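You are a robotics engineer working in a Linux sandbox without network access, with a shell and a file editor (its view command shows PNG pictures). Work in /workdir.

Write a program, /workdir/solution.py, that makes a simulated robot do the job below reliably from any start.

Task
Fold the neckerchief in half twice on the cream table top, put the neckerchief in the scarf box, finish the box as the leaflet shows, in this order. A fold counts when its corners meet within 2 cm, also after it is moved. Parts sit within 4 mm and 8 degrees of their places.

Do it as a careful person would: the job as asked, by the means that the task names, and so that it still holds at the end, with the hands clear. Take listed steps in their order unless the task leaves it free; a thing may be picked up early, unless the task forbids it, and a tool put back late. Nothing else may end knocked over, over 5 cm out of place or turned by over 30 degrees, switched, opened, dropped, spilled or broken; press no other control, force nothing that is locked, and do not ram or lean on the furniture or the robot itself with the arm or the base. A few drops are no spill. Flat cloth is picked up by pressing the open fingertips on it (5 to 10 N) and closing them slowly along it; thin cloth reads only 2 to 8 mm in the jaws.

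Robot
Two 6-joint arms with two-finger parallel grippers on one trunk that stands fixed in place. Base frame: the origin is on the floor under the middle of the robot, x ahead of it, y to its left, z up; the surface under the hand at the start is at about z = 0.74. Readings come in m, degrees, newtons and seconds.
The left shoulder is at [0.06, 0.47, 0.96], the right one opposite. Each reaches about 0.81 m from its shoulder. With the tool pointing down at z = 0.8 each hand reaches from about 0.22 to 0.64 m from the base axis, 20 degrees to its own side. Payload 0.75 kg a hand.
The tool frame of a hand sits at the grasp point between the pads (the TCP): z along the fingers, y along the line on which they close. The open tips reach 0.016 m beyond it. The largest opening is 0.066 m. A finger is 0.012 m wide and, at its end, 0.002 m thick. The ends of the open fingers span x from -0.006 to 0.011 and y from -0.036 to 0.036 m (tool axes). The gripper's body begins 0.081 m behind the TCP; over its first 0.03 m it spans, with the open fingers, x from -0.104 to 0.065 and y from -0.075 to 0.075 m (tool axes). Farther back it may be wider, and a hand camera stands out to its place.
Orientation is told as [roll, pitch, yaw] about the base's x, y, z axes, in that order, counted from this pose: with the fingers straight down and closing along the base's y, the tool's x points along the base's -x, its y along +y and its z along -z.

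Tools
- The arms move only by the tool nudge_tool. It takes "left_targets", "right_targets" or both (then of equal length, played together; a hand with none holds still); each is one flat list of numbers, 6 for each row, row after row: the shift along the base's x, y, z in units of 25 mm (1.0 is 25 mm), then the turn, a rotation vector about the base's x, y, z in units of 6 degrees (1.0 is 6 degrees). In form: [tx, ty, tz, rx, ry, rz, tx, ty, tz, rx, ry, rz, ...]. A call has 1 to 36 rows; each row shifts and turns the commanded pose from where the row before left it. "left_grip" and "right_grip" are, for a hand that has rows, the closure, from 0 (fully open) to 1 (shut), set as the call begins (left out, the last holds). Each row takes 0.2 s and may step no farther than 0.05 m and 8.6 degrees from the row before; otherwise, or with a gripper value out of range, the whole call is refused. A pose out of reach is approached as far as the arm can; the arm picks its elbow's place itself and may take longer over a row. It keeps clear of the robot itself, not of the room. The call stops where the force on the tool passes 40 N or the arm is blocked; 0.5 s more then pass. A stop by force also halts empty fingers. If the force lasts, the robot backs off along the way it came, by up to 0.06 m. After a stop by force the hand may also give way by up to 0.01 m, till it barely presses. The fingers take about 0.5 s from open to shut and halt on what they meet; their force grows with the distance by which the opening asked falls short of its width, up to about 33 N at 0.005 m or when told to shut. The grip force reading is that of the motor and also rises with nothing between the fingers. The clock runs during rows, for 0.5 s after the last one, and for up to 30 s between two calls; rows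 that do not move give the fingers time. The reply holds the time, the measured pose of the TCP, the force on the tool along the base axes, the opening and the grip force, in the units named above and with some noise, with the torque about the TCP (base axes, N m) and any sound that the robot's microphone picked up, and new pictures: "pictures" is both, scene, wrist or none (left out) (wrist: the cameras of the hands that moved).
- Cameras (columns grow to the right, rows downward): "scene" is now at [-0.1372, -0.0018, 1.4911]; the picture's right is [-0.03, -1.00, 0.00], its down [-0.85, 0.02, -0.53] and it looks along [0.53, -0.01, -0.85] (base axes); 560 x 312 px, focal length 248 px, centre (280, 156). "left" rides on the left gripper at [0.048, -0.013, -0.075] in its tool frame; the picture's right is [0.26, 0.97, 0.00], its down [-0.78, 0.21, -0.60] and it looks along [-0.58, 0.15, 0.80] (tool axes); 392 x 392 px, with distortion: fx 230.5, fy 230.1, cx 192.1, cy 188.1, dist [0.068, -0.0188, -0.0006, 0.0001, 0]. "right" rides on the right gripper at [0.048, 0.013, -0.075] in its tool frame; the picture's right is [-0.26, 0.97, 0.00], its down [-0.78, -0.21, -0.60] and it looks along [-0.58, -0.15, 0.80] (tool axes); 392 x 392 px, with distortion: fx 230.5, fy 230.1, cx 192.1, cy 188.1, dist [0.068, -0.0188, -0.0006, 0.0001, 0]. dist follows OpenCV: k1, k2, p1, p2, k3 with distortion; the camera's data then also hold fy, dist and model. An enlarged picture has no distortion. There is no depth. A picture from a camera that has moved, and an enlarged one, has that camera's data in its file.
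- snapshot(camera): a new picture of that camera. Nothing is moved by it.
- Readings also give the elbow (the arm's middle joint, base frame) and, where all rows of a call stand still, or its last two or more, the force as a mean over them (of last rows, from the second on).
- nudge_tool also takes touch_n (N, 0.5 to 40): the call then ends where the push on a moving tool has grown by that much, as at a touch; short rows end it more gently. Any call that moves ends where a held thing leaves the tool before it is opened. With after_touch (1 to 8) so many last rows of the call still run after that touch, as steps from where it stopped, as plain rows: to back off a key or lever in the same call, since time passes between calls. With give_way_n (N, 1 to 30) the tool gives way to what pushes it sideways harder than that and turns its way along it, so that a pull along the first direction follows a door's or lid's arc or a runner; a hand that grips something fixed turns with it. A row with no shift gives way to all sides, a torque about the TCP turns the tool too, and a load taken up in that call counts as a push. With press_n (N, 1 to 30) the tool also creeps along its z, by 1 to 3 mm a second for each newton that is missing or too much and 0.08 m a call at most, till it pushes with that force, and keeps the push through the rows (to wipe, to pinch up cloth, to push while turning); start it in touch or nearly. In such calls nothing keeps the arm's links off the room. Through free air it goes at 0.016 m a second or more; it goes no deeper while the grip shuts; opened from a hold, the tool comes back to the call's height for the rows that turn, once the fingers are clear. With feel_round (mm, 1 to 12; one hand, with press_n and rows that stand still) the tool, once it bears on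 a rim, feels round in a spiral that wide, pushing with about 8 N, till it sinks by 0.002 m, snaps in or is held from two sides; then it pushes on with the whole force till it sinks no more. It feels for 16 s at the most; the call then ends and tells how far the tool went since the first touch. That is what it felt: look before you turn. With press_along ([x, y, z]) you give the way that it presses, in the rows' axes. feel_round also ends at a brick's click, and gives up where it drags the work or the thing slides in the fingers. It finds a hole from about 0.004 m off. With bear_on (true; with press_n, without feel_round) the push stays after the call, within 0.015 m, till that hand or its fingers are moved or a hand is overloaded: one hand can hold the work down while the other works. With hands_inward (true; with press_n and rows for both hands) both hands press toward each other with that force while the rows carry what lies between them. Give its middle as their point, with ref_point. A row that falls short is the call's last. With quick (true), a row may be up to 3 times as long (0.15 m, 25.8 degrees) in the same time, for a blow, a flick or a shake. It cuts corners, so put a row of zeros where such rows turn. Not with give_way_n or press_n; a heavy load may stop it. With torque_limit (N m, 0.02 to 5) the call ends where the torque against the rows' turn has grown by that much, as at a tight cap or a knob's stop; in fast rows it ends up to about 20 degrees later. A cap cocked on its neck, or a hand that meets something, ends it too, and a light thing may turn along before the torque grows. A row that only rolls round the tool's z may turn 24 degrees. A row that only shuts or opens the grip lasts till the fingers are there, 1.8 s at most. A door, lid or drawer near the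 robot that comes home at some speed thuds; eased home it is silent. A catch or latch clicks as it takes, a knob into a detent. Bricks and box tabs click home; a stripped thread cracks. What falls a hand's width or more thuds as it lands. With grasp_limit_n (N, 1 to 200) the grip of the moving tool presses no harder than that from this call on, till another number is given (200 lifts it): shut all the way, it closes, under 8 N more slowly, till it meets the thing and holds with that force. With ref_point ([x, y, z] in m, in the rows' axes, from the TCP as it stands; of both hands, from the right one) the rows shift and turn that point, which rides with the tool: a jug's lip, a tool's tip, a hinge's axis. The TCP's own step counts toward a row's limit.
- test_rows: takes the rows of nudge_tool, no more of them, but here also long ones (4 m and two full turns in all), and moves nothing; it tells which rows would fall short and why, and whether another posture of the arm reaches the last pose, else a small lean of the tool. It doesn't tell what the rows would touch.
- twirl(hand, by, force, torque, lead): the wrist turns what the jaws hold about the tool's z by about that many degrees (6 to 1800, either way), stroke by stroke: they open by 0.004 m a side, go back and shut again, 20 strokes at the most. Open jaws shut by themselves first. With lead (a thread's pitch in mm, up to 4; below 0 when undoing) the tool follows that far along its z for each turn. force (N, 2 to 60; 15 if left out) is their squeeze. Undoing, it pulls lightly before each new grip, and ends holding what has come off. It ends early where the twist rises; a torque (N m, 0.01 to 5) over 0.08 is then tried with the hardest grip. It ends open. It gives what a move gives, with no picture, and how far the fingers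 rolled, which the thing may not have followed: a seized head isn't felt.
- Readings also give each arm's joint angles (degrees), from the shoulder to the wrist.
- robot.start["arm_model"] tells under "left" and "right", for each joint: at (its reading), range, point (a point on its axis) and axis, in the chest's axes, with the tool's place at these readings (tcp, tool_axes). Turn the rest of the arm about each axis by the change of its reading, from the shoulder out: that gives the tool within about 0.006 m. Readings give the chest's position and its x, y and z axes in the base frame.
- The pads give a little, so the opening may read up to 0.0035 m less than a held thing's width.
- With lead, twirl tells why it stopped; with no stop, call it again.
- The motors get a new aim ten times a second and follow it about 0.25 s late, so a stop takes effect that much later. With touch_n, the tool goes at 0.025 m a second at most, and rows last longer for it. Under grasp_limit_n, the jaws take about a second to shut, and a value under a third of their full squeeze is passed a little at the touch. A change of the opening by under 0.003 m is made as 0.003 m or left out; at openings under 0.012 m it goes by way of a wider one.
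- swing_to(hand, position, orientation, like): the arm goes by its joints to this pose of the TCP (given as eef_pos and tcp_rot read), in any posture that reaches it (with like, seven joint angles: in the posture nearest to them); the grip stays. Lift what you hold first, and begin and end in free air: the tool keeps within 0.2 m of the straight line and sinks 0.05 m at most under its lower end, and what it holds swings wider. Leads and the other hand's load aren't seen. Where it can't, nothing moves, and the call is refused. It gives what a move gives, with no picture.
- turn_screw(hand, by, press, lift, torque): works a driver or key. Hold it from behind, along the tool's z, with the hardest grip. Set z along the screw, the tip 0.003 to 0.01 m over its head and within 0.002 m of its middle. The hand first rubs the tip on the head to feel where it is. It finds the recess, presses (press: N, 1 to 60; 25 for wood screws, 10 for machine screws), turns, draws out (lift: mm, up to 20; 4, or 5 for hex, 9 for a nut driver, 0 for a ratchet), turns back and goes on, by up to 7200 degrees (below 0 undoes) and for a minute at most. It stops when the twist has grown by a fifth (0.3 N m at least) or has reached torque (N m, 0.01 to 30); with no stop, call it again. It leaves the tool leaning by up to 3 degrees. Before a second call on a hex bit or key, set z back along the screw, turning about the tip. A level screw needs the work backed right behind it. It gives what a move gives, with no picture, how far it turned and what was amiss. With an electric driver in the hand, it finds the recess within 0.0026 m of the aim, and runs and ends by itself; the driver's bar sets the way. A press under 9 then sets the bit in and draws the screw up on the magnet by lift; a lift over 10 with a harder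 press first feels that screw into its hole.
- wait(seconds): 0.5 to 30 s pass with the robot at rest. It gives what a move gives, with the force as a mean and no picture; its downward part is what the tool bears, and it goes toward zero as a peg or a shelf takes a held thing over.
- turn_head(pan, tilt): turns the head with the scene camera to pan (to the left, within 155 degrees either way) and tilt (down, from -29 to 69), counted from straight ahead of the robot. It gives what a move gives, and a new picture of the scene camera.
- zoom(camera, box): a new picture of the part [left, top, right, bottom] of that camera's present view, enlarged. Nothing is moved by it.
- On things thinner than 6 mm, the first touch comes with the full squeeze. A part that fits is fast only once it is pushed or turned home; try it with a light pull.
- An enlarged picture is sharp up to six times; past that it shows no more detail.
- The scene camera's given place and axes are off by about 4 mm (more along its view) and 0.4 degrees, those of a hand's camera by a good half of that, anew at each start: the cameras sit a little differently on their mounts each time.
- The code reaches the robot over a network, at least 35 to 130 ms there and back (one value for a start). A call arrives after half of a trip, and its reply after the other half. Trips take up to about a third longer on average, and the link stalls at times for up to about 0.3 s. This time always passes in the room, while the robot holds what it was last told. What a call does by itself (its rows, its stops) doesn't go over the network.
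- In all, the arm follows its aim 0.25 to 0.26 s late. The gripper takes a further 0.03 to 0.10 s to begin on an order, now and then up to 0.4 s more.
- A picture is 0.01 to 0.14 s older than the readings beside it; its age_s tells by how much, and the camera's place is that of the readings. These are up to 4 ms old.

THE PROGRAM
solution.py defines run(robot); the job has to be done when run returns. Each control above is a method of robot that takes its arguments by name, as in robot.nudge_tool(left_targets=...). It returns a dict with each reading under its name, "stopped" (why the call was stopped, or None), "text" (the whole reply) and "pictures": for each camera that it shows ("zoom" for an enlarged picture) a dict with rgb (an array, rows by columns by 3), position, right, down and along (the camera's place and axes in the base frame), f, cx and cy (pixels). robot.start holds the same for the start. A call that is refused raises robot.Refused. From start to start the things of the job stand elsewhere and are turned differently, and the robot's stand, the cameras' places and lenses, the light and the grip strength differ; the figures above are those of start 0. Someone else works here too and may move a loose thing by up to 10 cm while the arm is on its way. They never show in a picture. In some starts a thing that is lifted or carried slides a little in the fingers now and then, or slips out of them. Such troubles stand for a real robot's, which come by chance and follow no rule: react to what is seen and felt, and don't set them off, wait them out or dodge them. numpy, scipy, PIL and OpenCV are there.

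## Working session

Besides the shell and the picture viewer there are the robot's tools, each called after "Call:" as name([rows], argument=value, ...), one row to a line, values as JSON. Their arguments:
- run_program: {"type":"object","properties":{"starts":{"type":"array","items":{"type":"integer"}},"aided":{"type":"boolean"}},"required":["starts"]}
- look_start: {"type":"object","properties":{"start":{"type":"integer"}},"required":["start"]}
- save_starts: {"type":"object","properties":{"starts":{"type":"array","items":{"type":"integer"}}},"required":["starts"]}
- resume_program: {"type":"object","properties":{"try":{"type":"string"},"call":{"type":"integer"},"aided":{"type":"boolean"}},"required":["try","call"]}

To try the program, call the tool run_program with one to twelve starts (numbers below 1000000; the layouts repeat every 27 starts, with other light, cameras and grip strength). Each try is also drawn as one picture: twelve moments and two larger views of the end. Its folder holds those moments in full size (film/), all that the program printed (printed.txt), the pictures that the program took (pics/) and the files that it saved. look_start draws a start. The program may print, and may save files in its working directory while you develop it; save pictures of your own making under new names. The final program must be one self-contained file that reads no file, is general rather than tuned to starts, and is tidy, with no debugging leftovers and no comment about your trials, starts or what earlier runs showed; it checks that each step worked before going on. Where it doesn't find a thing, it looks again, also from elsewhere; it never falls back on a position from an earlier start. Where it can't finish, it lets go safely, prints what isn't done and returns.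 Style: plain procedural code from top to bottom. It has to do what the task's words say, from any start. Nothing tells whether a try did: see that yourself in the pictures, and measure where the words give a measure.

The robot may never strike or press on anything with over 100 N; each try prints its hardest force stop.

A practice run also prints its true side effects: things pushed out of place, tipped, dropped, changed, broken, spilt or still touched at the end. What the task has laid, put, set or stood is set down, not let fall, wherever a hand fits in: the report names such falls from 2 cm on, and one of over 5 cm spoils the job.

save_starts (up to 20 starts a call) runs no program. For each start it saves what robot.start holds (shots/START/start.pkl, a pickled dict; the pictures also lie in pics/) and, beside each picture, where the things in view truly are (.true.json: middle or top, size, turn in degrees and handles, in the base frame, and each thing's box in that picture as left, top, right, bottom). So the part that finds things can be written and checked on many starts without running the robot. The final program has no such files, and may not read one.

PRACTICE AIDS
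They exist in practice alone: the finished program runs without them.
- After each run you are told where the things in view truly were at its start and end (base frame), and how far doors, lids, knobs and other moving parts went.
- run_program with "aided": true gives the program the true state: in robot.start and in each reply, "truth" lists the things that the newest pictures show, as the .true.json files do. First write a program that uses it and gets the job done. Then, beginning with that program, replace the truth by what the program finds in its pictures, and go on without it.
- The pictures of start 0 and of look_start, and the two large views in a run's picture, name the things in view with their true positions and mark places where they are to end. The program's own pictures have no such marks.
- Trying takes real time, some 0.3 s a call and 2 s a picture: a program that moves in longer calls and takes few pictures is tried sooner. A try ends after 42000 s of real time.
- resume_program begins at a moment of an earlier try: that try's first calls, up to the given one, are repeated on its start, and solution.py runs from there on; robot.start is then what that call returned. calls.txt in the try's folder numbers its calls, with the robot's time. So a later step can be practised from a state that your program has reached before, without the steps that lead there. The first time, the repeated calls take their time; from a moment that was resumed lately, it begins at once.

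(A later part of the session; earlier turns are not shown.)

View /workdir/tmp/a.png

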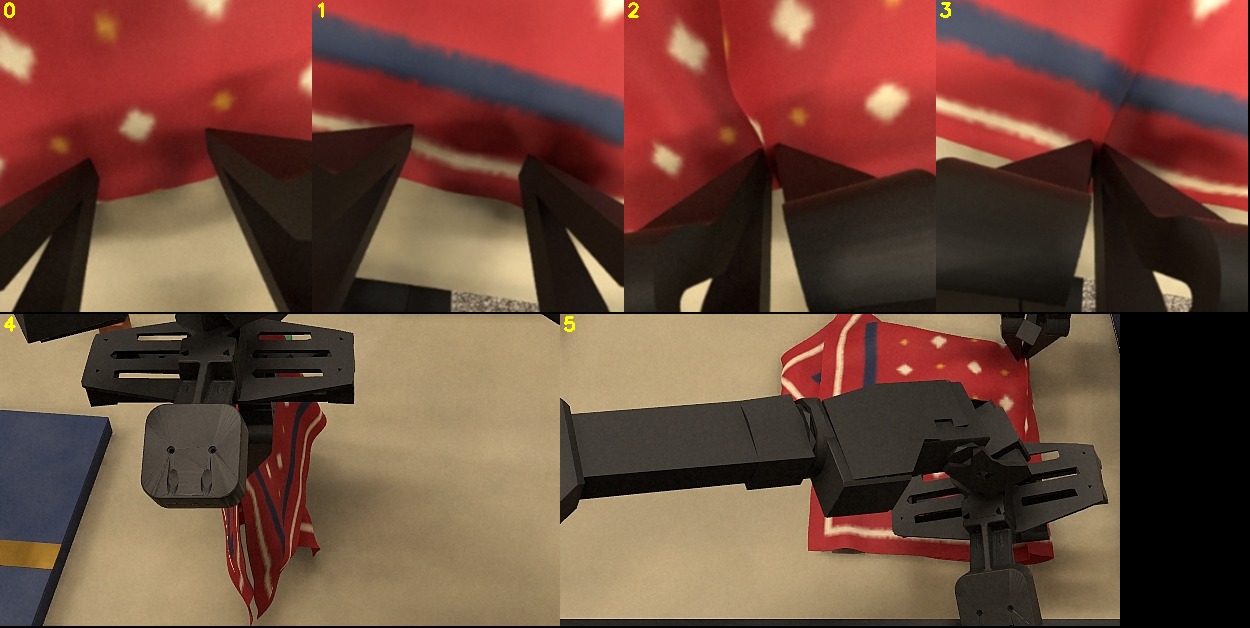

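```bash
cd /workdir; ls; ls dev runs | head -80
```

```text
dev
pics
runs
shots
solution.py
start0
tmp
dev:
arm.py
base0.py
build.py
m_cal.py
m_look.py
m_x.py
off.py
p1_core.py
p2_calib.py
p8_dev.py
vis.py
x_util.py

runs:
002_start1
004_start1
005_start1
006_start1
007_start1
008_start1
008_start55
009_start1003
009_start2005
009_start3009
009_start4020
010_start1
011_start1
011_start20
011_start21
011_start3
012_start1
013_start1
014_start1
015_start1
016_start1
017_start1
018_start1
019_start1
020_start1
021_start1
022_start1
023_start1
024_start1
025_start1
026_start1
027_start1
028_start1
029_start1
030_start1
```

```bash
cd /workdir; cat dev/p1_core.py
```

```text
"""Folds the neckerchief twice, packs it and five small gifts into the scarf box, and puts the lid on.

All lengths are in metres in the base frame and all angles in degrees, joint angles (radians) apart.
"""
import cv2
import numpy as np
from scipy.ndimage import map_coordinates
from scipy.optimize import least_squares
from scipy.spatial import ConvexHull
from scipy.spatial.transform import Rotation

HANDS = ("left", "right")
SIDE = {"left": 1, "right": -1}
OTHER = {"left": "right", "right": "left"}
JOINTS = [0, 1, 3, 4, 5, 6]                 # the third of the seven readings is no joint
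UP = np.array([0.0, 0.0, 1.0])
FINGERS_DOWN = np.diag([-1.0, 1.0, -1.0])
TIP = 0.016                                 # fingertips beyond the TCP
JAWS = 0.066                                # widest opening

W = {}                                      # the robot, its last reply and all that has been measured


class Trouble(Exception):
    """A step that cannot be finished."""


# ---------------------------------------------------------------- geometry

def unit(v):
    v = np.asarray(v, float)
    return v / max(np.linalg.norm(v), 1e-12)


def dist(a, b):
    return float(np.linalg.norm(np.asarray(a, float) - np.asarray(b, float)))


def wrap(angle, period=360.0):
    return (angle + period / 2) % period - period / 2


def heading(angle):
    return np.array([np.cos(np.radians(angle)), np.sin(np.radians(angle))])


def bearing(v):
    return float(np.degrees(np.arctan2(v[1], v[0])))


def turn(rotvec):
    return cv2.Rodrigues(np.asarray(rotvec, float))[0]


def turn_of(matrix):
    return Rotation.from_matrix(matrix).as_rotvec()


def frame(position, rotation=None):
    T = np.eye(4)
    T[:3, 3] = position
    if rotation is not None:
        T[:3, :3] = rotation
    return T


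def apply(T, points):
    return np.asarray(points, float) @ T[:3, :3].T + T[:3, 3]


def shifted(T, by):
    return frame(T[:3, 3] + by, T[:3, :3])


def above(xy, height):
    """The point that lies `height` over the table at xy."""
    return np.array([xy[0], xy[1], W["table"] + height])


def flat_frame(place, height=0.0):
    """The frame of a thing that lies level at place = (x, y, yaw)."""
    return frame(above(place, height), turn(UP * np.radians(place[2])))


def tool_pose(point, yaw, lean=0.0, toward=None, depth=TIP):
    """The TCP pose that has the point `depth` along the fingers at `point`.

    The jaws close across the direction `yaw`; the fingers lean by `lean` toward the direction `toward`.
    """
    axis = np.append(heading((yaw if toward is None else toward) - 90), 0)
    R = turn(axis * np.radians(lean)) @ turn(UP * np.radians(yaw)) @ FINGERS_DOWN
    return frame(np.asarray(point, float) - depth * R[:, 2], R)


def between(A, B, t):
    R = turn(t * turn_of(B[:3, :3] @ A[:3, :3].T)) @ A[:3, :3]
    return frame(A[:3, 3] * (1 - t) + B[:3, 3] * t, R)


def gap(A, B):
    """The distance and the angle between two poses."""
    return dist(A[:3, 3], B[:3, 3]), float(np.degrees(np.linalg.norm(turn_of(B[:3, :3] @ A[:3, :3].T))))


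# ---------------------------------------------------------------- the arms

def load_arms(start):
    chest = np.array(start["chest position"])
    for hand in HANDS:
        model = start["arm_model"][hand]
        W[hand] = {
            "at": np.radians(model["at"])[JOINTS],
            "range": np.radians(model["range"])[JOINTS],
            "axes": np.array([unit(model["axis"][j]) for j in JOINTS]),
            "points": np.array(model["point"])[JOINTS] + chest,
            "tool": frame(model["tcp"] + chest, Rotation.from_matrix(np.array(model["tool_axes"]).T).as_matrix()),
            "offsets": np.zeros(6),         # true joint angles minus their readings
            "base": np.eye(4),              # true place of the whole arm, from its given one
            "mount": np.eye(4),             # true place of the hand's camera, from its given one
        }


def chain(hand, q):
    """The tool pose at the joint angles q, with each joint's axis and a point on it."""
    arm, T, axes, points = W[hand], np.eye(4), [], []
    for axis, point, angle in zip(arm["axes"], arm["points"], q - arm["at"]):
        axes.append(T[:3, :3] @ axis)
        points.append(apply(T, point))
        R = turn(axis * angle)
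        T = T @ frame(point - R @ point, R)
    return T @ arm["tool"], np.array(axes), np.array(points)


def shoulder(hand):
    return W[hand]["points"][1]


def outward(hand, point):
    """The direction from the hand's shoulder to a point."""
    return bearing(np.asarray(point)[:2] - shoulder(hand)[:2])


def solve_arm(hand, goal, seed=None, margin=3.0):
    """True joint angles, elbow up, that give the pose; None if the arm cannot take it."""
    goal = np.linalg.inv(W[hand]["base"]) @ goal
    if seed is None:
        waist = np.radians(outward(hand, goal[:3, 3] - 0.2 * goal[:3, 2])) * W[hand]["axes"][0][2]
        q = np.array([waist, 0.3, 1.4, 0.0, 1.2, 0.0])
        T, axes, _ = chain(hand, q)
        x = turn(np.cross(goal[:3, 2], T[:3, 2])) @ goal[:3, 0]
        q[5] = np.arctan2(np.cross(T[:3, 0], x) @ axes[5], T[:3, 0] @ x)
    else:
        q = np.array(seed)
    for _ in range(40):
        T, axes, points = chain(hand, q)
        error = np.r_[goal[:3, 3] - T[:3, 3], 0.2 * turn_of(goal[:3, :3] @ T[:3, :3].T)]
        if np.linalg.norm(error) < 2e-5:
            break
        J = np.vstack([np.cross(axes, T[:3, 3] - points).T, 0.2 * axes.T])
        step = np.linalg.solve(J.T @ J + 1e-5 * np.eye(6), J.T @ error)
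        q += step * min(1.0, 0.3 / np.abs(step).max())
    else:
        return None
    if seed is None:
        q[5] = wrap(q[5], 2 * np.pi)
    low, high = W[hand]["range"].T
    room = np.radians(margin)
    if (q < low + room).any() or (q > high - room).any():
        return None
    if q[2] < np.radians(20) + room or q[2] > np.radians(155) or q[4] < np.radians(12) or abs(q[3]) > np.radians(100):
        return None                         # stretched, folded up, or close to a wrist flip
    return q


def reaches(hand, *poses, margin=3.0):
    """Whether the arm can pass through these poses, one after the other."""
    q = None
    for T in poses:
        q = solve_arm(hand, T, q, margin)
        if q is None:
            return False
    return True


def read_joints(hand, reply=None):
    return np.radians((reply or W["reply"])[hand + "_joint angles"])[JOINTS]


def read_pose(hand, reply=None):
    reply = reply or W["reply"]
    R = Rotation.from_euler("xyz", reply[hand + "_tcp_rot"], degrees=True).as_matrix()
    return frame(reply[hand + "_eef_pos"], R @ FINGERS_DOWN)


def correction(hand, q, errors):
    """What takes a pose as read at the joint readings q to the true one."""
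    return errors["base"] @ chain(hand, q + errors["offsets"])[0] @ np.linalg.inv(chain(hand, q)[0])


def pose(hand):
    """The true pose of the TCP."""
    return correction(hand, read_joints(hand), W[hand]) @ read_pose(hand)


def tips(hand):
    return apply(pose(hand), [0, 0, TIP])


def opening(hand):
    return W["reply"][hand + "_grip_width"]


# ---------------------------------------------------------------- moving

def nudge(rows, grips=None, **options):
    """One call of nudge_tool. rows: for each hand (n, 6) steps in metres and radians; grips: openings."""
    scale = np.array([1 / 0.025] * 3 + [np.degrees(1) / 6] * 3)
    for hand, steps in rows.items():
        options[hand + "_targets"] = (np.asarray(steps, float) * scale).ravel().tolist()
    for hand, width in (grips or {}).items():
        options[hand + "_grip"] = float(np.clip(1 - width / JAWS, 0, 1))
    W["reply"] = W["robot"].nudge_tool(**options)
    return W["reply"]


def still(hands, count=1, grips=None, **options):
    return nudge({hand: np.zeros((count, 6)) for hand in hands}, grips, **options)


def play(postures, rest=0, grips=None, **options):
    """Takes the arms through true joint angles, one set a row, and then rests for some rows."""
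    rows = {}
    for hand, path in postures.items():
        poses = [chain(hand, q - W[hand]["offsets"])[0] for q in path]
        poses.insert(0, chain(hand, read_joints(hand))[0])
        poses[0][:3, 3] = read_pose(hand)[:3, 3]
        rows[hand] = [np.r_[B[:3, 3] - A[:3, 3], turn_of(B[:3, :3] @ A[:3, :3].T)] for A, B in zip(poses, poses[1:])]
        rows[hand] += [np.zeros(6)] * rest
    count = len(next(iter(rows.values())))
    calls = -(-count // 36)
    for k, part in enumerate(np.array_split(np.arange(count), calls)):
        chosen = {key: value for key, value in options.items() if key != "pictures" or k == calls - 1}
        reply = nudge({hand: [steps[i] for i in part] for hand, steps in rows.items()}, grips, **chosen)
        if reply["stopped"]:
            break
    return reply


def posture(hand):
    return read_joints(hand) + W[hand]["offsets"]


def glide(paths, step=0.03, **options):
    """Moves each hand along straight lines through its list of poses; the hands keep time."""
    now = {hand: pose(hand) for hand in paths}
    postures = {hand: [posture(hand)] for hand in paths}
    for goals in zip(*paths.values()):
        gaps = [gap(now[hand], goal) for hand, goal in zip(paths, goals)]
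        count = int(np.ceil(max(max(d / step, a / 7.0, 0.01) for d, a in gaps)))
        for hand, goal in zip(paths, goals):
            for i in range(1, count + 1):
                q = solve_arm(hand, between(now[hand], goal, i / count), postures[hand][-1], margin=-3.0)
                if q is None:
                    raise Trouble(f"the {hand} arm cannot follow its path")
                postures[hand].append(q)
            now[hand] = goal
    return play({hand: path[1:] for hand, path in postures.items()}, **options)


def swing(goals, step=0.04, **options):
    """Moves the hands by their joints to these poses, never lower on the way than at the lower end."""
    ends = {}
    for hand, goal in goals.items():
        ends[hand] = solve_arm(hand, goal, margin=0.0)
        if ends[hand] is None:
            raise Trouble(f"the {hand} arm cannot reach {np.round(goal[:3, 3], 2)}")
    t = np.linspace(0, 1, 25)[:, None]
    count = 1
    for hand, end in ends.items():
        poses = [chain(hand, q)[0] for q in posture(hand) * (1 - t) + end * t]
        pace = max(max(d / step, a / 7.5) for d, a in map(gap, poses, poses[1:]))
        count = max(count, int(np.ceil(pace * 24)))
    postures = {}
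    for hand, end in ends.items():
        t = np.linspace(0, 1, count + 1)[1:, None]
        floor = min(pose(hand)[2, 3], goals[hand][2, 3])
        postures[hand] = []
        for q in posture(hand) * (1 - t) + end * t:
            T = W[hand]["base"] @ chain(hand, q)[0]
            raised = solve_arm(hand, shifted(T, UP * (floor - T[2, 3])), q, -3.0) if T[2, 3] < floor else None
            postures[hand].append(q if raised is None else raised)
    return play(postures, **options)


def settle(goals, within=0.002, tries=3, **options):
    """Corrects what sag and friction have left between the hands and their goals."""
    for _ in range(tries):
        off = [hand for hand in goals if gap(pose(hand), goals[hand])[0] > within]
        if not off:
            break
        glide({hand: [goals[hand]] for hand in off}, step=0.01, rest=1, **options)


def rest_pose(hand):
    return tool_pose(shoulder(hand) + [0.24, 0.2 * SIDE[hand], 0.06], 0)


def park(*hands, **options):
    """Takes the hands up and out to the sides, where they hide nothing from the head camera."""
    hands = [hand for hand in hands if gap(pose(hand), rest_pose(hand))[0] > 0.03]
    low = {hand: [shifted(pose(hand), UP * (W["table"] + 0.13 - tips(hand)[2]))]
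           for hand in hands if tips(hand)[2] < W["table"] + 0.11}
    low = {hand: path for hand, path in low.items() if reaches(hand, pose(hand), *path, margin=-3.0)}
    if low:
        glide(low)
    if hands:
        swing({hand: rest_pose(hand) for hand in hands}, **options)


# ---------------------------------------------------------------- the cameras

def given_frame(picture):
    axes = np.stack([picture["right"], picture["down"], picture["along"]], 1)
    return frame(picture["position"], Rotation.from_matrix(axes).as_matrix())


def view_of(picture, camera):
    """A picture together with the true place of its camera."""
    view = {"rgb": picture["rgb"], "camera": camera, "given": given_frame(picture), "dist": picture.get("dist"),
            "f": np.array([picture["f"], picture.get("fy", picture["f"])]),
            "centre": np.array([picture["cx"], picture["cy"]])}
    if camera != "scene":
        view["q"] = read_joints(camera)
        view["tool"] = pose(camera)
        view["opening"] = opening(camera)
    view["T"] = camera_frame(view, W[camera])
    return view


def camera_frame(view, errors):
    T = view["given"] @ errors["mount"]
    return T if view["camera"] == "scene" else correction(view["camera"], view["q"], errors) @ T


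def distort(view, xy):
    if view["dist"] is None:
        return xy
    k1, k2, p1, p2, k3 = view["dist"]
    x, y = xy[..., 0], xy[..., 1]
    r = np.minimum(x * x + y * y, 2.5)
    gain = 1 + k1 * r + k2 * r ** 2 + k3 * r ** 3
    return np.stack([x * gain + 2 * p1 * x * y + p2 * (r + 2 * x * x),
                     y * gain + p1 * (r + 2 * y * y) + 2 * p2 * x * y], -1)


def project(view, points, T=None):
    """Pixel coordinates of points; the middle of the first pixel is (0.5, 0.5)."""
    T = view["T"] if T is None else T
    local = (np.asarray(points, float) - T[:3, 3]) @ T[:3, :3]
    return distort(view, local[..., :2] / np.maximum(local[..., 2:], 1e-3)) * view["f"] + view["centre"]


def rays(view, pixels):
    seen = (np.asarray(pixels, float) - view["centre"]) / view["f"]
    xy = seen.copy()
    for _ in range(6):
        xy += seen - distort(view, xy)
    return np.concatenate([xy, np.ones_like(xy[..., :1])], -1) @ view["T"][:3, :3].T


def on_level(view, pixels, height):
    """Where the rays through these pixels pass at `height` over the table."""
    way, eye = rays(view, pixels), view["T"][:3, 3]
    return eye + way * ((W["table"] + height - eye[2]) / np.minimum(way[..., 2:], -1e-3))


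def sample(image, pixels):
    return map_coordinates(image, [pixels[..., 1] - 0.5, pixels[..., 0] - 0.5], order=1, mode="nearest")


def in_picture(view, pixels, border=1):
    rows, columns = view["rgb"].shape[:2]
    return ((pixels > border) & (pixels < np.array([columns, rows]) - border)).all(-1)


def look():
    W["overview"] = view_of(W["robot"].snapshot(camera="scene")["pictures"]["scene"], "scene")
    return W["overview"]


def look_at(points, border=0.02):
    """An enlarged picture from the head camera that shows these points and a border round them."""
    wide = W["overview"]
    points = np.atleast_2d(points)
    pixels = project(wide, np.vstack([points + d for d in np.vstack([np.eye(3), -np.eye(3)]) * border]))
    size = np.array(wide["rgb"].shape[1::-1])
    half = size / 2 * np.clip((np.ptp(pixels, axis=0) / size).max(), 1 / 6, 0.9)
    middle = np.clip((pixels.min(0) + pixels.max(0)) / 2, half, size - half)
    box = np.round(np.r_[middle - half, middle + half]).astype(int).tolist()
    return view_of(W["robot"].zoom(camera="scene", box=box)["pictures"]["zoom"], "scene")


def hand_view(hand):
    """The picture that came with the last reply, or a new one."""
    pictures = W["reply"]["pictures"]
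    return view_of((pictures if hand in pictures else W["robot"].snapshot(camera=hand)["pictures"])[hand], hand)


def plan_of(view, low, high, height, cell):
    """The picture redrawn from above at `height` over the table: rows go with x, columns with y."""
    x, y = np.meshgrid(np.arange(low[0], high[0], cell), np.arange(low[1], high[1], cell), indexing="ij")
    pixels = project(view, np.stack([x, y, np.full_like(x, W["table"] + height)], -1))
    where = (pixels - 0.5).astype(np.float32)
    return cv2.remap(view["rgb"], where[..., 0], where[..., 1], cv2.INTER_LINEAR), in_picture(view, pixels)


def learn_tint(view):
    """Notes the colour of the cream table top in this camera: colours are told relative to it."""
    rgb, seen = plan_of(view, (0.25, -0.6), (0.7, 0.6), 0.0, 0.005)
    colours = rgb[seen].astype(float)
    light = colours[:, 1] > 0.7 * np.percentile(colours[:, 1], 90)
    W[view["camera"]]["tint"] = np.median(colours[light], 0)


def colour(view, rgb=None, blur=0.8):
    """Redness, blueness and lightness (logarithms; the table top has zero of each)."""
    rgb = cv2.GaussianBlur((view["rgb"] if rgb is None else rgb).astype(np.float32), (0, 0), blur)
    tint = W[view["camera"]]["tint"]
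    r, g, b = np.moveaxis(np.log(rgb / tint + 0.04), -1, 0) - np.log(1.04)
    return r - g, b - g, np.maximum(np.maximum(r, g), b)


def navy(view, rgb=None):
    red, blue, light = colour(view, rgb)
    return (blue - red > 0.4) & (red < 0.05) & (blue > 0.25) & (light < -0.1)
```

```bash
cd /workdir; cat dev/p2_calib.py; cat dev/p8_dev.py dev/x_util.py dev/build.py dev/off.py tmp/last.sh
```

```text
# ---------------------------------------------------------------- box and lid, and calibration on them

def block(length, width, low, high):
    return np.array([[x * length / 2, y * width / 2, z] for z in (low, high)
                     for x, y in ((1, 1), (-1, 1), (-1, -1), (1, -1))])


BOX_HIGH, LID_HIGH = 0.040, 0.022
SHAPES = {"box": block(0.308, 0.248, 0.0, BOX_HIGH), "lid": block(0.318, 0.258, 0.0, LID_HIGH)}


def find_carton(name, view):
    """The rough place (x, y, yaw of the long side) of the box or the lid, or None."""
    half, cell, low = SHAPES[name][0, :2], 0.005, np.array([0.0, -1.0])
    rgb, seen = plan_of(view, low, (0.95, 1.0), SHAPES[name][-1, 2], cell)
    dark = navy(view, rgb) if name == "lid" else np.clip(-colour(view, rgb, 0.5)[2] - 0.2, 0, 1)
    dark = np.where(seen, dark, 0.3).astype(np.float32)
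    grid = np.stack(np.mgrid[-48:49, -48:49], -1) * cell
    best = (0.45, None)
    for yaw in range(-90, 90, 3):
        out = (abs(grid @ np.array([heading(yaw), heading(yaw + 90)]).T) - half).max(-1)
        around = (out > 0.012) & (out < 0.025) if name == "lid" else (out > 0.02) & (out < 0.03)
        parts = ([(out < -0.003, 1.0), (around, -1.0)] if name == "lid" else
                 [((out > -0.008) & (out < 0.002), 1.0), (out < -0.03, -1.0), (around, -0.3)])
        pattern = sum(weight * part / part.sum() for part, weight in parts).astype(np.float32)
        score = cv2.filter2D(dark, -1, pattern)
        at = np.unravel_index(score.argmax(), score.shape)
        if score[at] > best[0]:
            best = score[at], np.r_[low + np.array(at) * cell, yaw]
    return best[1]


def outline_edges(view, corners, reach, T=None):
    """Points where the picture steps from navy to light, sought within `reach` pixels of a block's outline.

    Each row: the edge's two corners, the share of the way between them, the pixel and the outward normal.
    """
    T = view["T"] if T is None else T
    if "edges" not in view:
        red, blue, _ = colour(view)
        view["edges"] = blue - red, view["rgb"] @ np.array([0.6, 0.4, 0.0]) / W[view["camera"]]["tint"][1]
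    blueness, lightness = view["edges"]
    local = (corners - T[:3, 3]) @ T[:3, :3]
    hull = ConvexHull(local[:, :2] / np.maximum(local[:, 2:], 1e-3), qhull_options="QJ").vertices
    share, along = np.linspace(0.04, 0.96, 24)[:, None], np.arange(-reach - 3, reach + 3.01, 0.5)
    found = []
    for a, b in zip(hull, np.roll(hull, -1)):
        if dist(corners[a], corners[b]) < 0.1:
            continue
        points = corners[a] * (1 - share) + corners[b] * share
        pixels = project(view, points, T)
        tangent = project(view, points + 1e-3 * (corners[b] - corners[a]), T) - pixels
        normal = tangent[:, ::-1] * [1, -1] / np.maximum(np.linalg.norm(tangent, axis=1, keepdims=True), 1e-9)
        lines = pixels[:, None] + normal[:, None] * along[:, None]
        blue, light, inside = sample(blueness, lines), sample(lightness, lines), in_picture(view, lines)
        fits = (light[:, :-12] < 0.6 * light[:, 12:]) & (abs(blue[:, 12:]) < 0.25) & (light[:, 12:] > 0.4)
        if view["camera"] != "scene":       # the black fingers are no carton
            fits &= blue[:, :-12] > 0.3
        rise = (light[:, 7:-5] - light[:, 5:-7]) * (fits & inside[:, :-12] & inside[:, 12:])
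        for i in np.flatnonzero(rise.max(1) > 0.06):
            j = rise[i].argmax() + 6
            profile = light[i, j - 5:j + 6]
            profile = np.clip((profile - profile[0]) / max(profile[-1] - profile[0], 0.05), -0.3, 1.3)
            edge = along[j + 5] - (profile[1:] + profile[:-1]).sum() / 4
            found.append([a, b, share[i, 0], *(pixels[i] + normal[i] * edge), *normal[i]])
    return np.array(found).reshape(-1, 7)


def edge_misses(view, corners, edges, T=None):
    points = corners[edges[:, 0].astype(int)] * (1 - edges[:, 2:3]) + corners[edges[:, 1].astype(int)] * edges[:, 2:3]
    return ((project(view, points, T) - edges[:, 3:5]) * edges[:, 5:]).sum(1)


def carton_corners(name, place, table=None):
    return apply(flat_frame(place, 0.0 if table is None else table - W["table"]), SHAPES[name])


def locate_carton(name):
    """The exact place of the box or the lid on the table, from the head camera; None if it isn't seen."""
    place = find_carton(name, look())
    if place is None:
        return None, None
    view = look_at(carton_corners(name, place), 0.04)
    for reach in (25, 12, 5, 3):
        edges = outline_edges(view, carton_corners(name, place), reach)
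        if len(edges) < 30:
            return None, None
        place = least_squares(lambda p: edge_misses(view, carton_corners(name, p), edges), place,
                              loss="soft_l1", f_scale=reach / 8, x_scale=[1e-3, 1e-3, 0.3]).x
    return place, view


def nudged(T, x):
    return T @ frame(x[3:], turn(x[:3]))


def match_outline(view, corners):
    """Edge points of a block in a hand's picture whose camera place is only roughly known."""
    x, spread = np.zeros(6), np.array([0.05] * 3 + [0.01] * 3)
    for reach in (35, 25, 15, 8, 4, 3):
        edges = outline_edges(view, corners, reach, nudged(view["T"], x))
        if len(edges) < 20:
            return None
        x = least_squares(lambda x: np.r_[edge_misses(view, corners, edges, nudged(view["T"], x)),
                                          x / spread * reach / 8], x, loss="soft_l1", f_scale=reach / 10).x
    return edges if np.median(abs(edge_misses(view, corners, edges, nudged(view["T"], x)))) < 0.4 else None


def aimed_pose(hand, target, yaw, lean, distance):
    """A pose whose camera, from that distance, has the target in the part of its picture that the fingers leave free."""
    R = tool_pose(np.zeros(3), yaw, lean)[:3, :3]
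    sight = R @ unit([-0.35, 0.09 * SIDE[hand], 0.98])
    return frame(target - distance * sight - R @ [0.048, -0.013 * SIDE[hand], -0.075], R)


def survey_poses(hand, target):
    """Eight unlike postures from which the hand's camera sees the target."""
    poses = []
    for yaw, lean in ((-100, 15), (-70, -15), (-35, 15), (0, -10), (20, 20), (45, -20), (75, 25), (100, -10)):
        for distance, less in ((0.36, 0), (0.32, 0), (0.36, 10), (0.32, 10), (0.36, -10), (0.3, 20), (0.3, -20)):
            T = aimed_pose(hand, target, yaw * SIDE[hand], lean - less, distance)
            x, y, z = T[:3, 3]
            if 0.16 < x < 0.55 and y * SIDE[hand] > 0.1 and z > W["table"] + 0.16 and reaches(hand, T):
                poses.append(T)
                break
    return poses


def adjust(views):
    """Fits the joint offsets, the cameras' mounts, the table's height and both cartons' places to the views."""
    arm = [0.015, 0.01, 0.015, 0.04, 0.04, 0.06] + [0.004] * 3 + [0.002] * 3 + [0.002, 0.002, 1e-6] + [0.005] * 3
    spread = np.r_[arm * 2, [0.007] * 3 + [0.005] * 3, [0.02, 0.02, 3.0] * 2, 0.005]
    start = np.r_[np.zeros(42), W["box"], W["lid"], W["table"]]

    def unpack(z):
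        x = start + z * spread
        errors = {"scene": {"mount": nudged(np.eye(4), x[36:42])}}
        for hand, part in zip(HANDS, (x[:18], x[18:36])):
            errors[hand] = {"offsets": part[:6], "mount": nudged(np.eye(4), part[6:12]),
                            "base": nudged(frame(shoulder(hand)), part[12:]) @ frame(-shoulder(hand))}
        return errors, {"box": x[42:45], "lid": x[45:48]}, x[48]

    def misses(z):
        errors, places, table = unpack(z)
        corners = {name: carton_corners(name, place, table) for name, place in places.items()}
        return np.concatenate([edge_misses(view, corners[name], edges, camera_frame(view, errors[view["camera"]]))
                               for view, name, edges in views] + [0.6 * z])

    z = np.zeros(len(start))
    for reach in (4, 3, None):
        z = least_squares(misses, z, loss="soft_l1", f_scale=0.5, max_nfev=15).x
        errors, places, table = unpack(z)
        if reach:
            views = [(view, name, outline_edges(view, carton_corners(name, places[name], table), reach,
                                                camera_frame(view, errors[view["camera"]])))
                     for view, name in {(id(view), name): (view, name) for view, _, _ in views for name in places}.values()]
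    for camera, found in errors.items():
        W[camera].update(found)
    W.update(places, table=table)
    return float(np.median(abs(misses(z)))), sum(len(edges) for _, _, edges in views)


def calibrate():
    """Looks at the box and the lid with all three cameras, and from that finds how the readings are off."""
    target = {"left": "lid", "right": "box"}
    for attempt in range(4):
        park(*HANDS)
        head = W["robot"].turn_head(pan=(0, 0, 6, -6)[attempt], tilt=(44, 48, 50, 50)[attempt])
        learn_tint(view_of(head["pictures"]["scene"], "scene"))
        views = []
        for name in SHAPES:
            place, view = locate_carton(name)
            if place is not None:
                W[name] = place
                views.append((view, name, outline_edges(view, carton_corners(name, place), 6)))
        if len(views) < 2:
            continue
        tours = {hand: survey_poses(hand, above(W[target[hand]], 0.02)) for hand in HANDS}
        seen = {hand: 0 for hand in HANDS}
        for k in range(max(map(len, tours.values()))):
            goals = {hand: tour[k] for hand, tour in tours.items() if k < len(tour)}
            swing(goals, rest=3, pictures="wrist", grips={hand: JAWS for hand in goals})
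            for hand in goals:
                view, name = hand_view(hand), target[hand]
                if k == 0:
                    learn_tint(view)
                edges = match_outline(view, carton_corners(name, W[name]))
                if edges is not None:
                    views.append((view, name, edges))
                    seen[hand] += 1
        park(*HANDS)
        again = {name: locate_carton(name)[0] for name in SHAPES}
        if any(place is None or dist(place[:2], W[name][:2]) > 0.002 for name, place in again.items()):
            continue
        if min(seen.values()) < 5:
            continue
        miss, count = adjust(views)
        note("calibrated", seen, miss, count)
        if miss < 0.4 and count > 500:
            look()
            return
    raise Trouble("the box and the lid were not seen clearly")


# ======== development only
import pickle, base64, zlib, time
np.set_printoptions(precision=3, suppress=True, linewidth=200)
LOG = open("log.txt", "w")
CALLS = [0]
def note(*a):
    print("%.0f #%d" % (W["reply"]["time_s"], CALLS[0]), *a, file=LOG, flush=True)
class Tap:
    def __init__(self, robot): self._r = robot; self.start = robot.start; self.Refused = robot.Refused
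    def __getattr__(self, name):
        def call(**kw):
            r = getattr(self._r, name)(**kw); CALLS[0] += 1
            if r.get("truth"):
                for t in r["truth"]: TRUTH[t["name"] + ("" if "centre" in t else " top")] = t
            if r.get("stopped") and "as much as was asked" not in r["stopped"] or "short" in r["text"]:
                note("!!", name, r.get("stopped"), [l for l in r["text"].split("\n") if "short" in l])
            for l in r["text"].split("\n"):
                if "sound" in l or "hear" in l: note("~~", l)
            return r
        return call
TRUTH = {}
def mark(name):
    pickle.dump(({k: v for k, v in W.items() if k != "robot"}, CALLS[0]), open("mark_%s.pkl" % name, "wb"))
    note("MARK", name, CALLS[0])
def dump(name, obj):
    pickle.dump((obj, {k: v for k, v in W.items() if k != "robot"}, dict(TRUTH)), open("%03d_%s.pkl" % (CALLS[0], name), "wb"))
def begin(robot):
    if STATE:
        state, n = pickle.loads(zlib.decompress(base64.b64decode(STATE)))
        W.update(state); W["robot"] = Tap(robot); CALLS[0] = n
        if "left_eef_pos" in robot.start: W["reply"] = robot.start
        return False
    W.update(robot=Tap(robot), reply=robot.start, table=0.74, scene={"mount": np.eye(4)})
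    load_arms(robot.start)
    return True
def oc(tag=''):
    look(); t=TRUTH['neckerchief']; note(tag,np.array(t['own_corners']).ravel(),t['lies_open']); return np.array(t['own_corners'])
def st(tag,h):
    r=W['reply']; note(tag,tips(h),r[h+'_ft_force'],r[h+'_grip_width'],r[h+'_gripper_force'])
def leaning(hand, point, yaw):
    out = outward(hand, point)
    for lean in range(0, 96, 4):
        T = tool_pose(point, yaw, lean, out)
        if reaches(hand, T, margin=5): return T
    raise Trouble("no pose %s %s" % (hand, point))
def carry(paths, step=.02, **kw):
    glide({h: [leaning(h, above(p[:2], p[2]), p[3]) for p in path] for h, path in paths.items()}, step=step, **kw)
def near_yaw(h, xy, yaw, period=180):
    o = outward(h, xy); return o + wrap(yaw - o, period)
def pinch(goals, V=None, w=.045, press=7, up=.06, high=0.0):
    """goals: hand -> (xy, yaw[, lean])"""
    Ts = {h: tool_pose(above(g[0], 0.003 + high), g[1], *g[2:]) for h, g in goals.items()}
    swing({h: shifted(T, UP*.06) for h, T in Ts.items()}, grips={h: w for h in Ts})
    glide({h: [shifted(T, UP*.02)] for h, T in Ts.items()}, rest=1); settle({h: shifted(T, UP*.02) for h, T in Ts.items()})
    glide({h: [T] for h, T in Ts.items()}, step=.008)
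    for h in Ts:
        t0=W['reply']['time_s']
        still([h], 8, press_n=press); brief('press', h, t0)
        P=pose(h); fix=np.cross(P[:3,1],UP)*-P[2,1]
        nudge({h:[np.r_[0,0,0,fix]]+[np.zeros(6)]*3}, press_n=press, pictures='wrist' if V is not None else 'none'); brief('level', h, t0)
        if V is not None: V.append(crop(hand_view(h)))
        t0=W['reply']['time_s']
        still([h], 10, {h: 0}, press_n=press, grasp_limit_n=LIMIT[0]); brief('shut', h, t0)
    glide({h: [shifted(pose(h), UP*up)] for h in Ts}, step=.015, pictures='wrist' if V is not None else 'none')
    for h in Ts:
        st('up', h)
        if V is not None: V.append(crop(hand_view(h)))
    return all(opening(h) > .0012 for h in Ts)
def release(hands, w=.03, up=.07):
    still(hands, 3, {h: w for h in hands}); glide({h: [shifted(pose(h), UP*up)] for h in hands}, step=.015)
OFF=np.array([-.003,.002])
def zone(V, c=(.42, 0), b=.25): V.append(look_at([above(c, 0)], b))
def brief(tag,h,t0):
    r=W['reply']
    note(tag,'dt %.1f'%(r['time_s']-t0),'z %.4f'%tips(h)[2],'tilt %.1f %.1f'%tuple(np.degrees(pose(h)[2,[1,0]])),'fz',r[h+'_ft_force'][2],'w',r[h+'_grip_width'],'F',r[h+'_gripper_force'])
def crop(v): return {'rgb':cv2.resize(v['rgb'][10:290,56:336],(312,312))}
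def guarded(f):
    def run(robot):
        V=[]; begin(robot)
        try: f(V)
        except Exception as e:
            import traceback; note('EXC',traceback.format_exc()[-400:])
        dump('x',V)
    return run
def bar(path, half, yaws, step=.02, **kw):
    """path: (x,y,h,phi): phi = direction square to the bar"""
    carry({h: [(*(np.array(p[:2]) + SIDE[h]*half*heading(p[3]+90)), p[2], p[3]+yaws[h]) for p in path] for h in HANDS}, step=step, **kw)
def edge_pinch(h, p, along, across, V, a=.031, b=.015, flip=0, lean=0, **kw):
    xy = p[:2]+OFF+along*a+across*b
    return pinch({h: (xy, near_yaw(h, xy, bearing(across)+flip, 360), lean)}, V, **kw)
LIMIT=[8]
def pinch2(goals, V=None, w=.045, press=7, up=.03, apart=.04):
    Ts = {h: tool_pose(above(g[0], 0.003), g[1], *g[2:]) for h, g in goals.items()}
    out = {h: np.r_[unit(goals[h][0]-goals[OTHER[h]][0])*apart/2 + [0,SIDE[h]*apart*2],.08] for h in Ts}
    swing({h: shifted(T, out[h]) for h, T in Ts.items()}, grips={h: w for h in Ts})
    glide({h: [shifted(T, UP*.05),shifted(T, UP*.02)] for h, T in Ts.items()}, rest=1); settle({h: shifted(T, UP*.02) for h, T in Ts.items()})
    glide({h: [T] for h, T in Ts.items()}, step=.008); t0=W['reply']['time_s']
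    still(Ts, 8, press_n=press)
    nudge({h:[np.r_[0,0,0,np.cross(pose(h)[:3,1],UP)*-pose(h)[2,1]]]+[np.zeros(6)]*3 for h in Ts}, press_n=press, pictures='wrist')
    for h in Ts: brief('level', h, t0); note(tips(h)[:2]-goals[h][0]); V.append(crop(hand_view(h)))
    t0=W['reply']['time_s']
    still(Ts, 10, {h: 0 for h in Ts}, press_n=press, grasp_limit_n=LIMIT[0])
    for h in Ts: brief('shut', h, t0)
    glide({h: [shifted(pose(h), UP*up)] for h in Ts}, step=.015, pictures='wrist')
    for h in Ts: st('up', h); V.append(crop(hand_view(h)))
    return all(opening(h) > .0012 for h in Ts)
"""build.py main_file [mark.pkl] : concatenates dev/p*.py + main into solution.py"""
import sys,glob,zlib,base64,pickle
parts=sorted(glob.glob('/workdir/dev/p[1-7]*.py'))+['/workdir/dev/p8_dev.py']
src=''.join(open(p).read() for p in parts)
st=None
if len(sys.argv)>2:
    b=open(sys.argv[2],'rb').read(); s,n=pickle.loads(b); print('resume at call',n)
    st=base64.b64encode(zlib.compress(b)).decode()
src+="STATE = %r\n"%st+open("/workdir/dev/x_util.py").read()+open(sys.argv[1]).read()
compile(src,'solution.py','exec')
open('/workdir/solution.py','w').write(src)
"""offline helper: from off import *"""
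import glob,pickle,json,sys
for _p in sorted(glob.glob('/workdir/dev/p[1-7]*.py')): exec(compile(open(_p).read(),_p,'exec'))
np.set_printoptions(precision=3,suppress=True,linewidth=200)
def note(*a): print(*a)
def mark(*a): pass
def dump(*a): pass
def loadpic(base):
    p=json.load(open(base+'.json')); p['rgb']=cv2.imread(base+'.png')[...,::-1].copy()
    for k in('position','right','down','along'): p[k]=np.array(p[k])
    return p
def start(s):
    d=pickle.load(open(f'/workdir/shots/{s}/start.pkl','rb'))
    W.update(reply=d,table=.74,scene={'mount':np.eye(4)}); load_arms(d)
    v=view_of(d['pictures']['scene'],'scene'); learn_tint(v); W['overview']=v
    T={t['name']:t for t in json.load(open(f'/workdir/shots/{s}/pics/000_scene.true.json'))['things'] if 'centre' in t}
    return v,T
def load(f):
    obj,st,T=pickle.load(open(f,'rb')); W.update(st); return obj,T
def montage(path,ims,cols,sc=1):
    ims=[cv2.resize(np.ascontiguousarray(i),None,fx=sc,fy=sc,interpolation=cv2.INTER_AREA if sc<1 else cv2.INTER_CUBIC) if sc!=1 else i for i in ims]
    ims=[np.dstack([i]*3) if i.ndim==2 else i for i in ims]
    H=max(i.shape[0] for i in ims); Wd=max(i.shape[1] for i in ims)
    ims=[cv2.copyMakeBorder(np.ascontiguousarray(i),0,H-i.shape[0]+2,0,Wd-i.shape[1]+2,0) for i in ims]
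    while len(ims)%cols: ims.append(ims[0]*0)
    cv2.imwrite(path,np.vstack([np.hstack(ims[i:i+cols]) for i in range(0,len(ims),cols)])[...,::-1])
d=$(ls -d runs/* | tail -1); cat $d/log.txt | cut -c1-${3:-220}; tail -4 $d/printed.txt; python3 tmp/show.py $d ${1:-5} ${2:-1}
```

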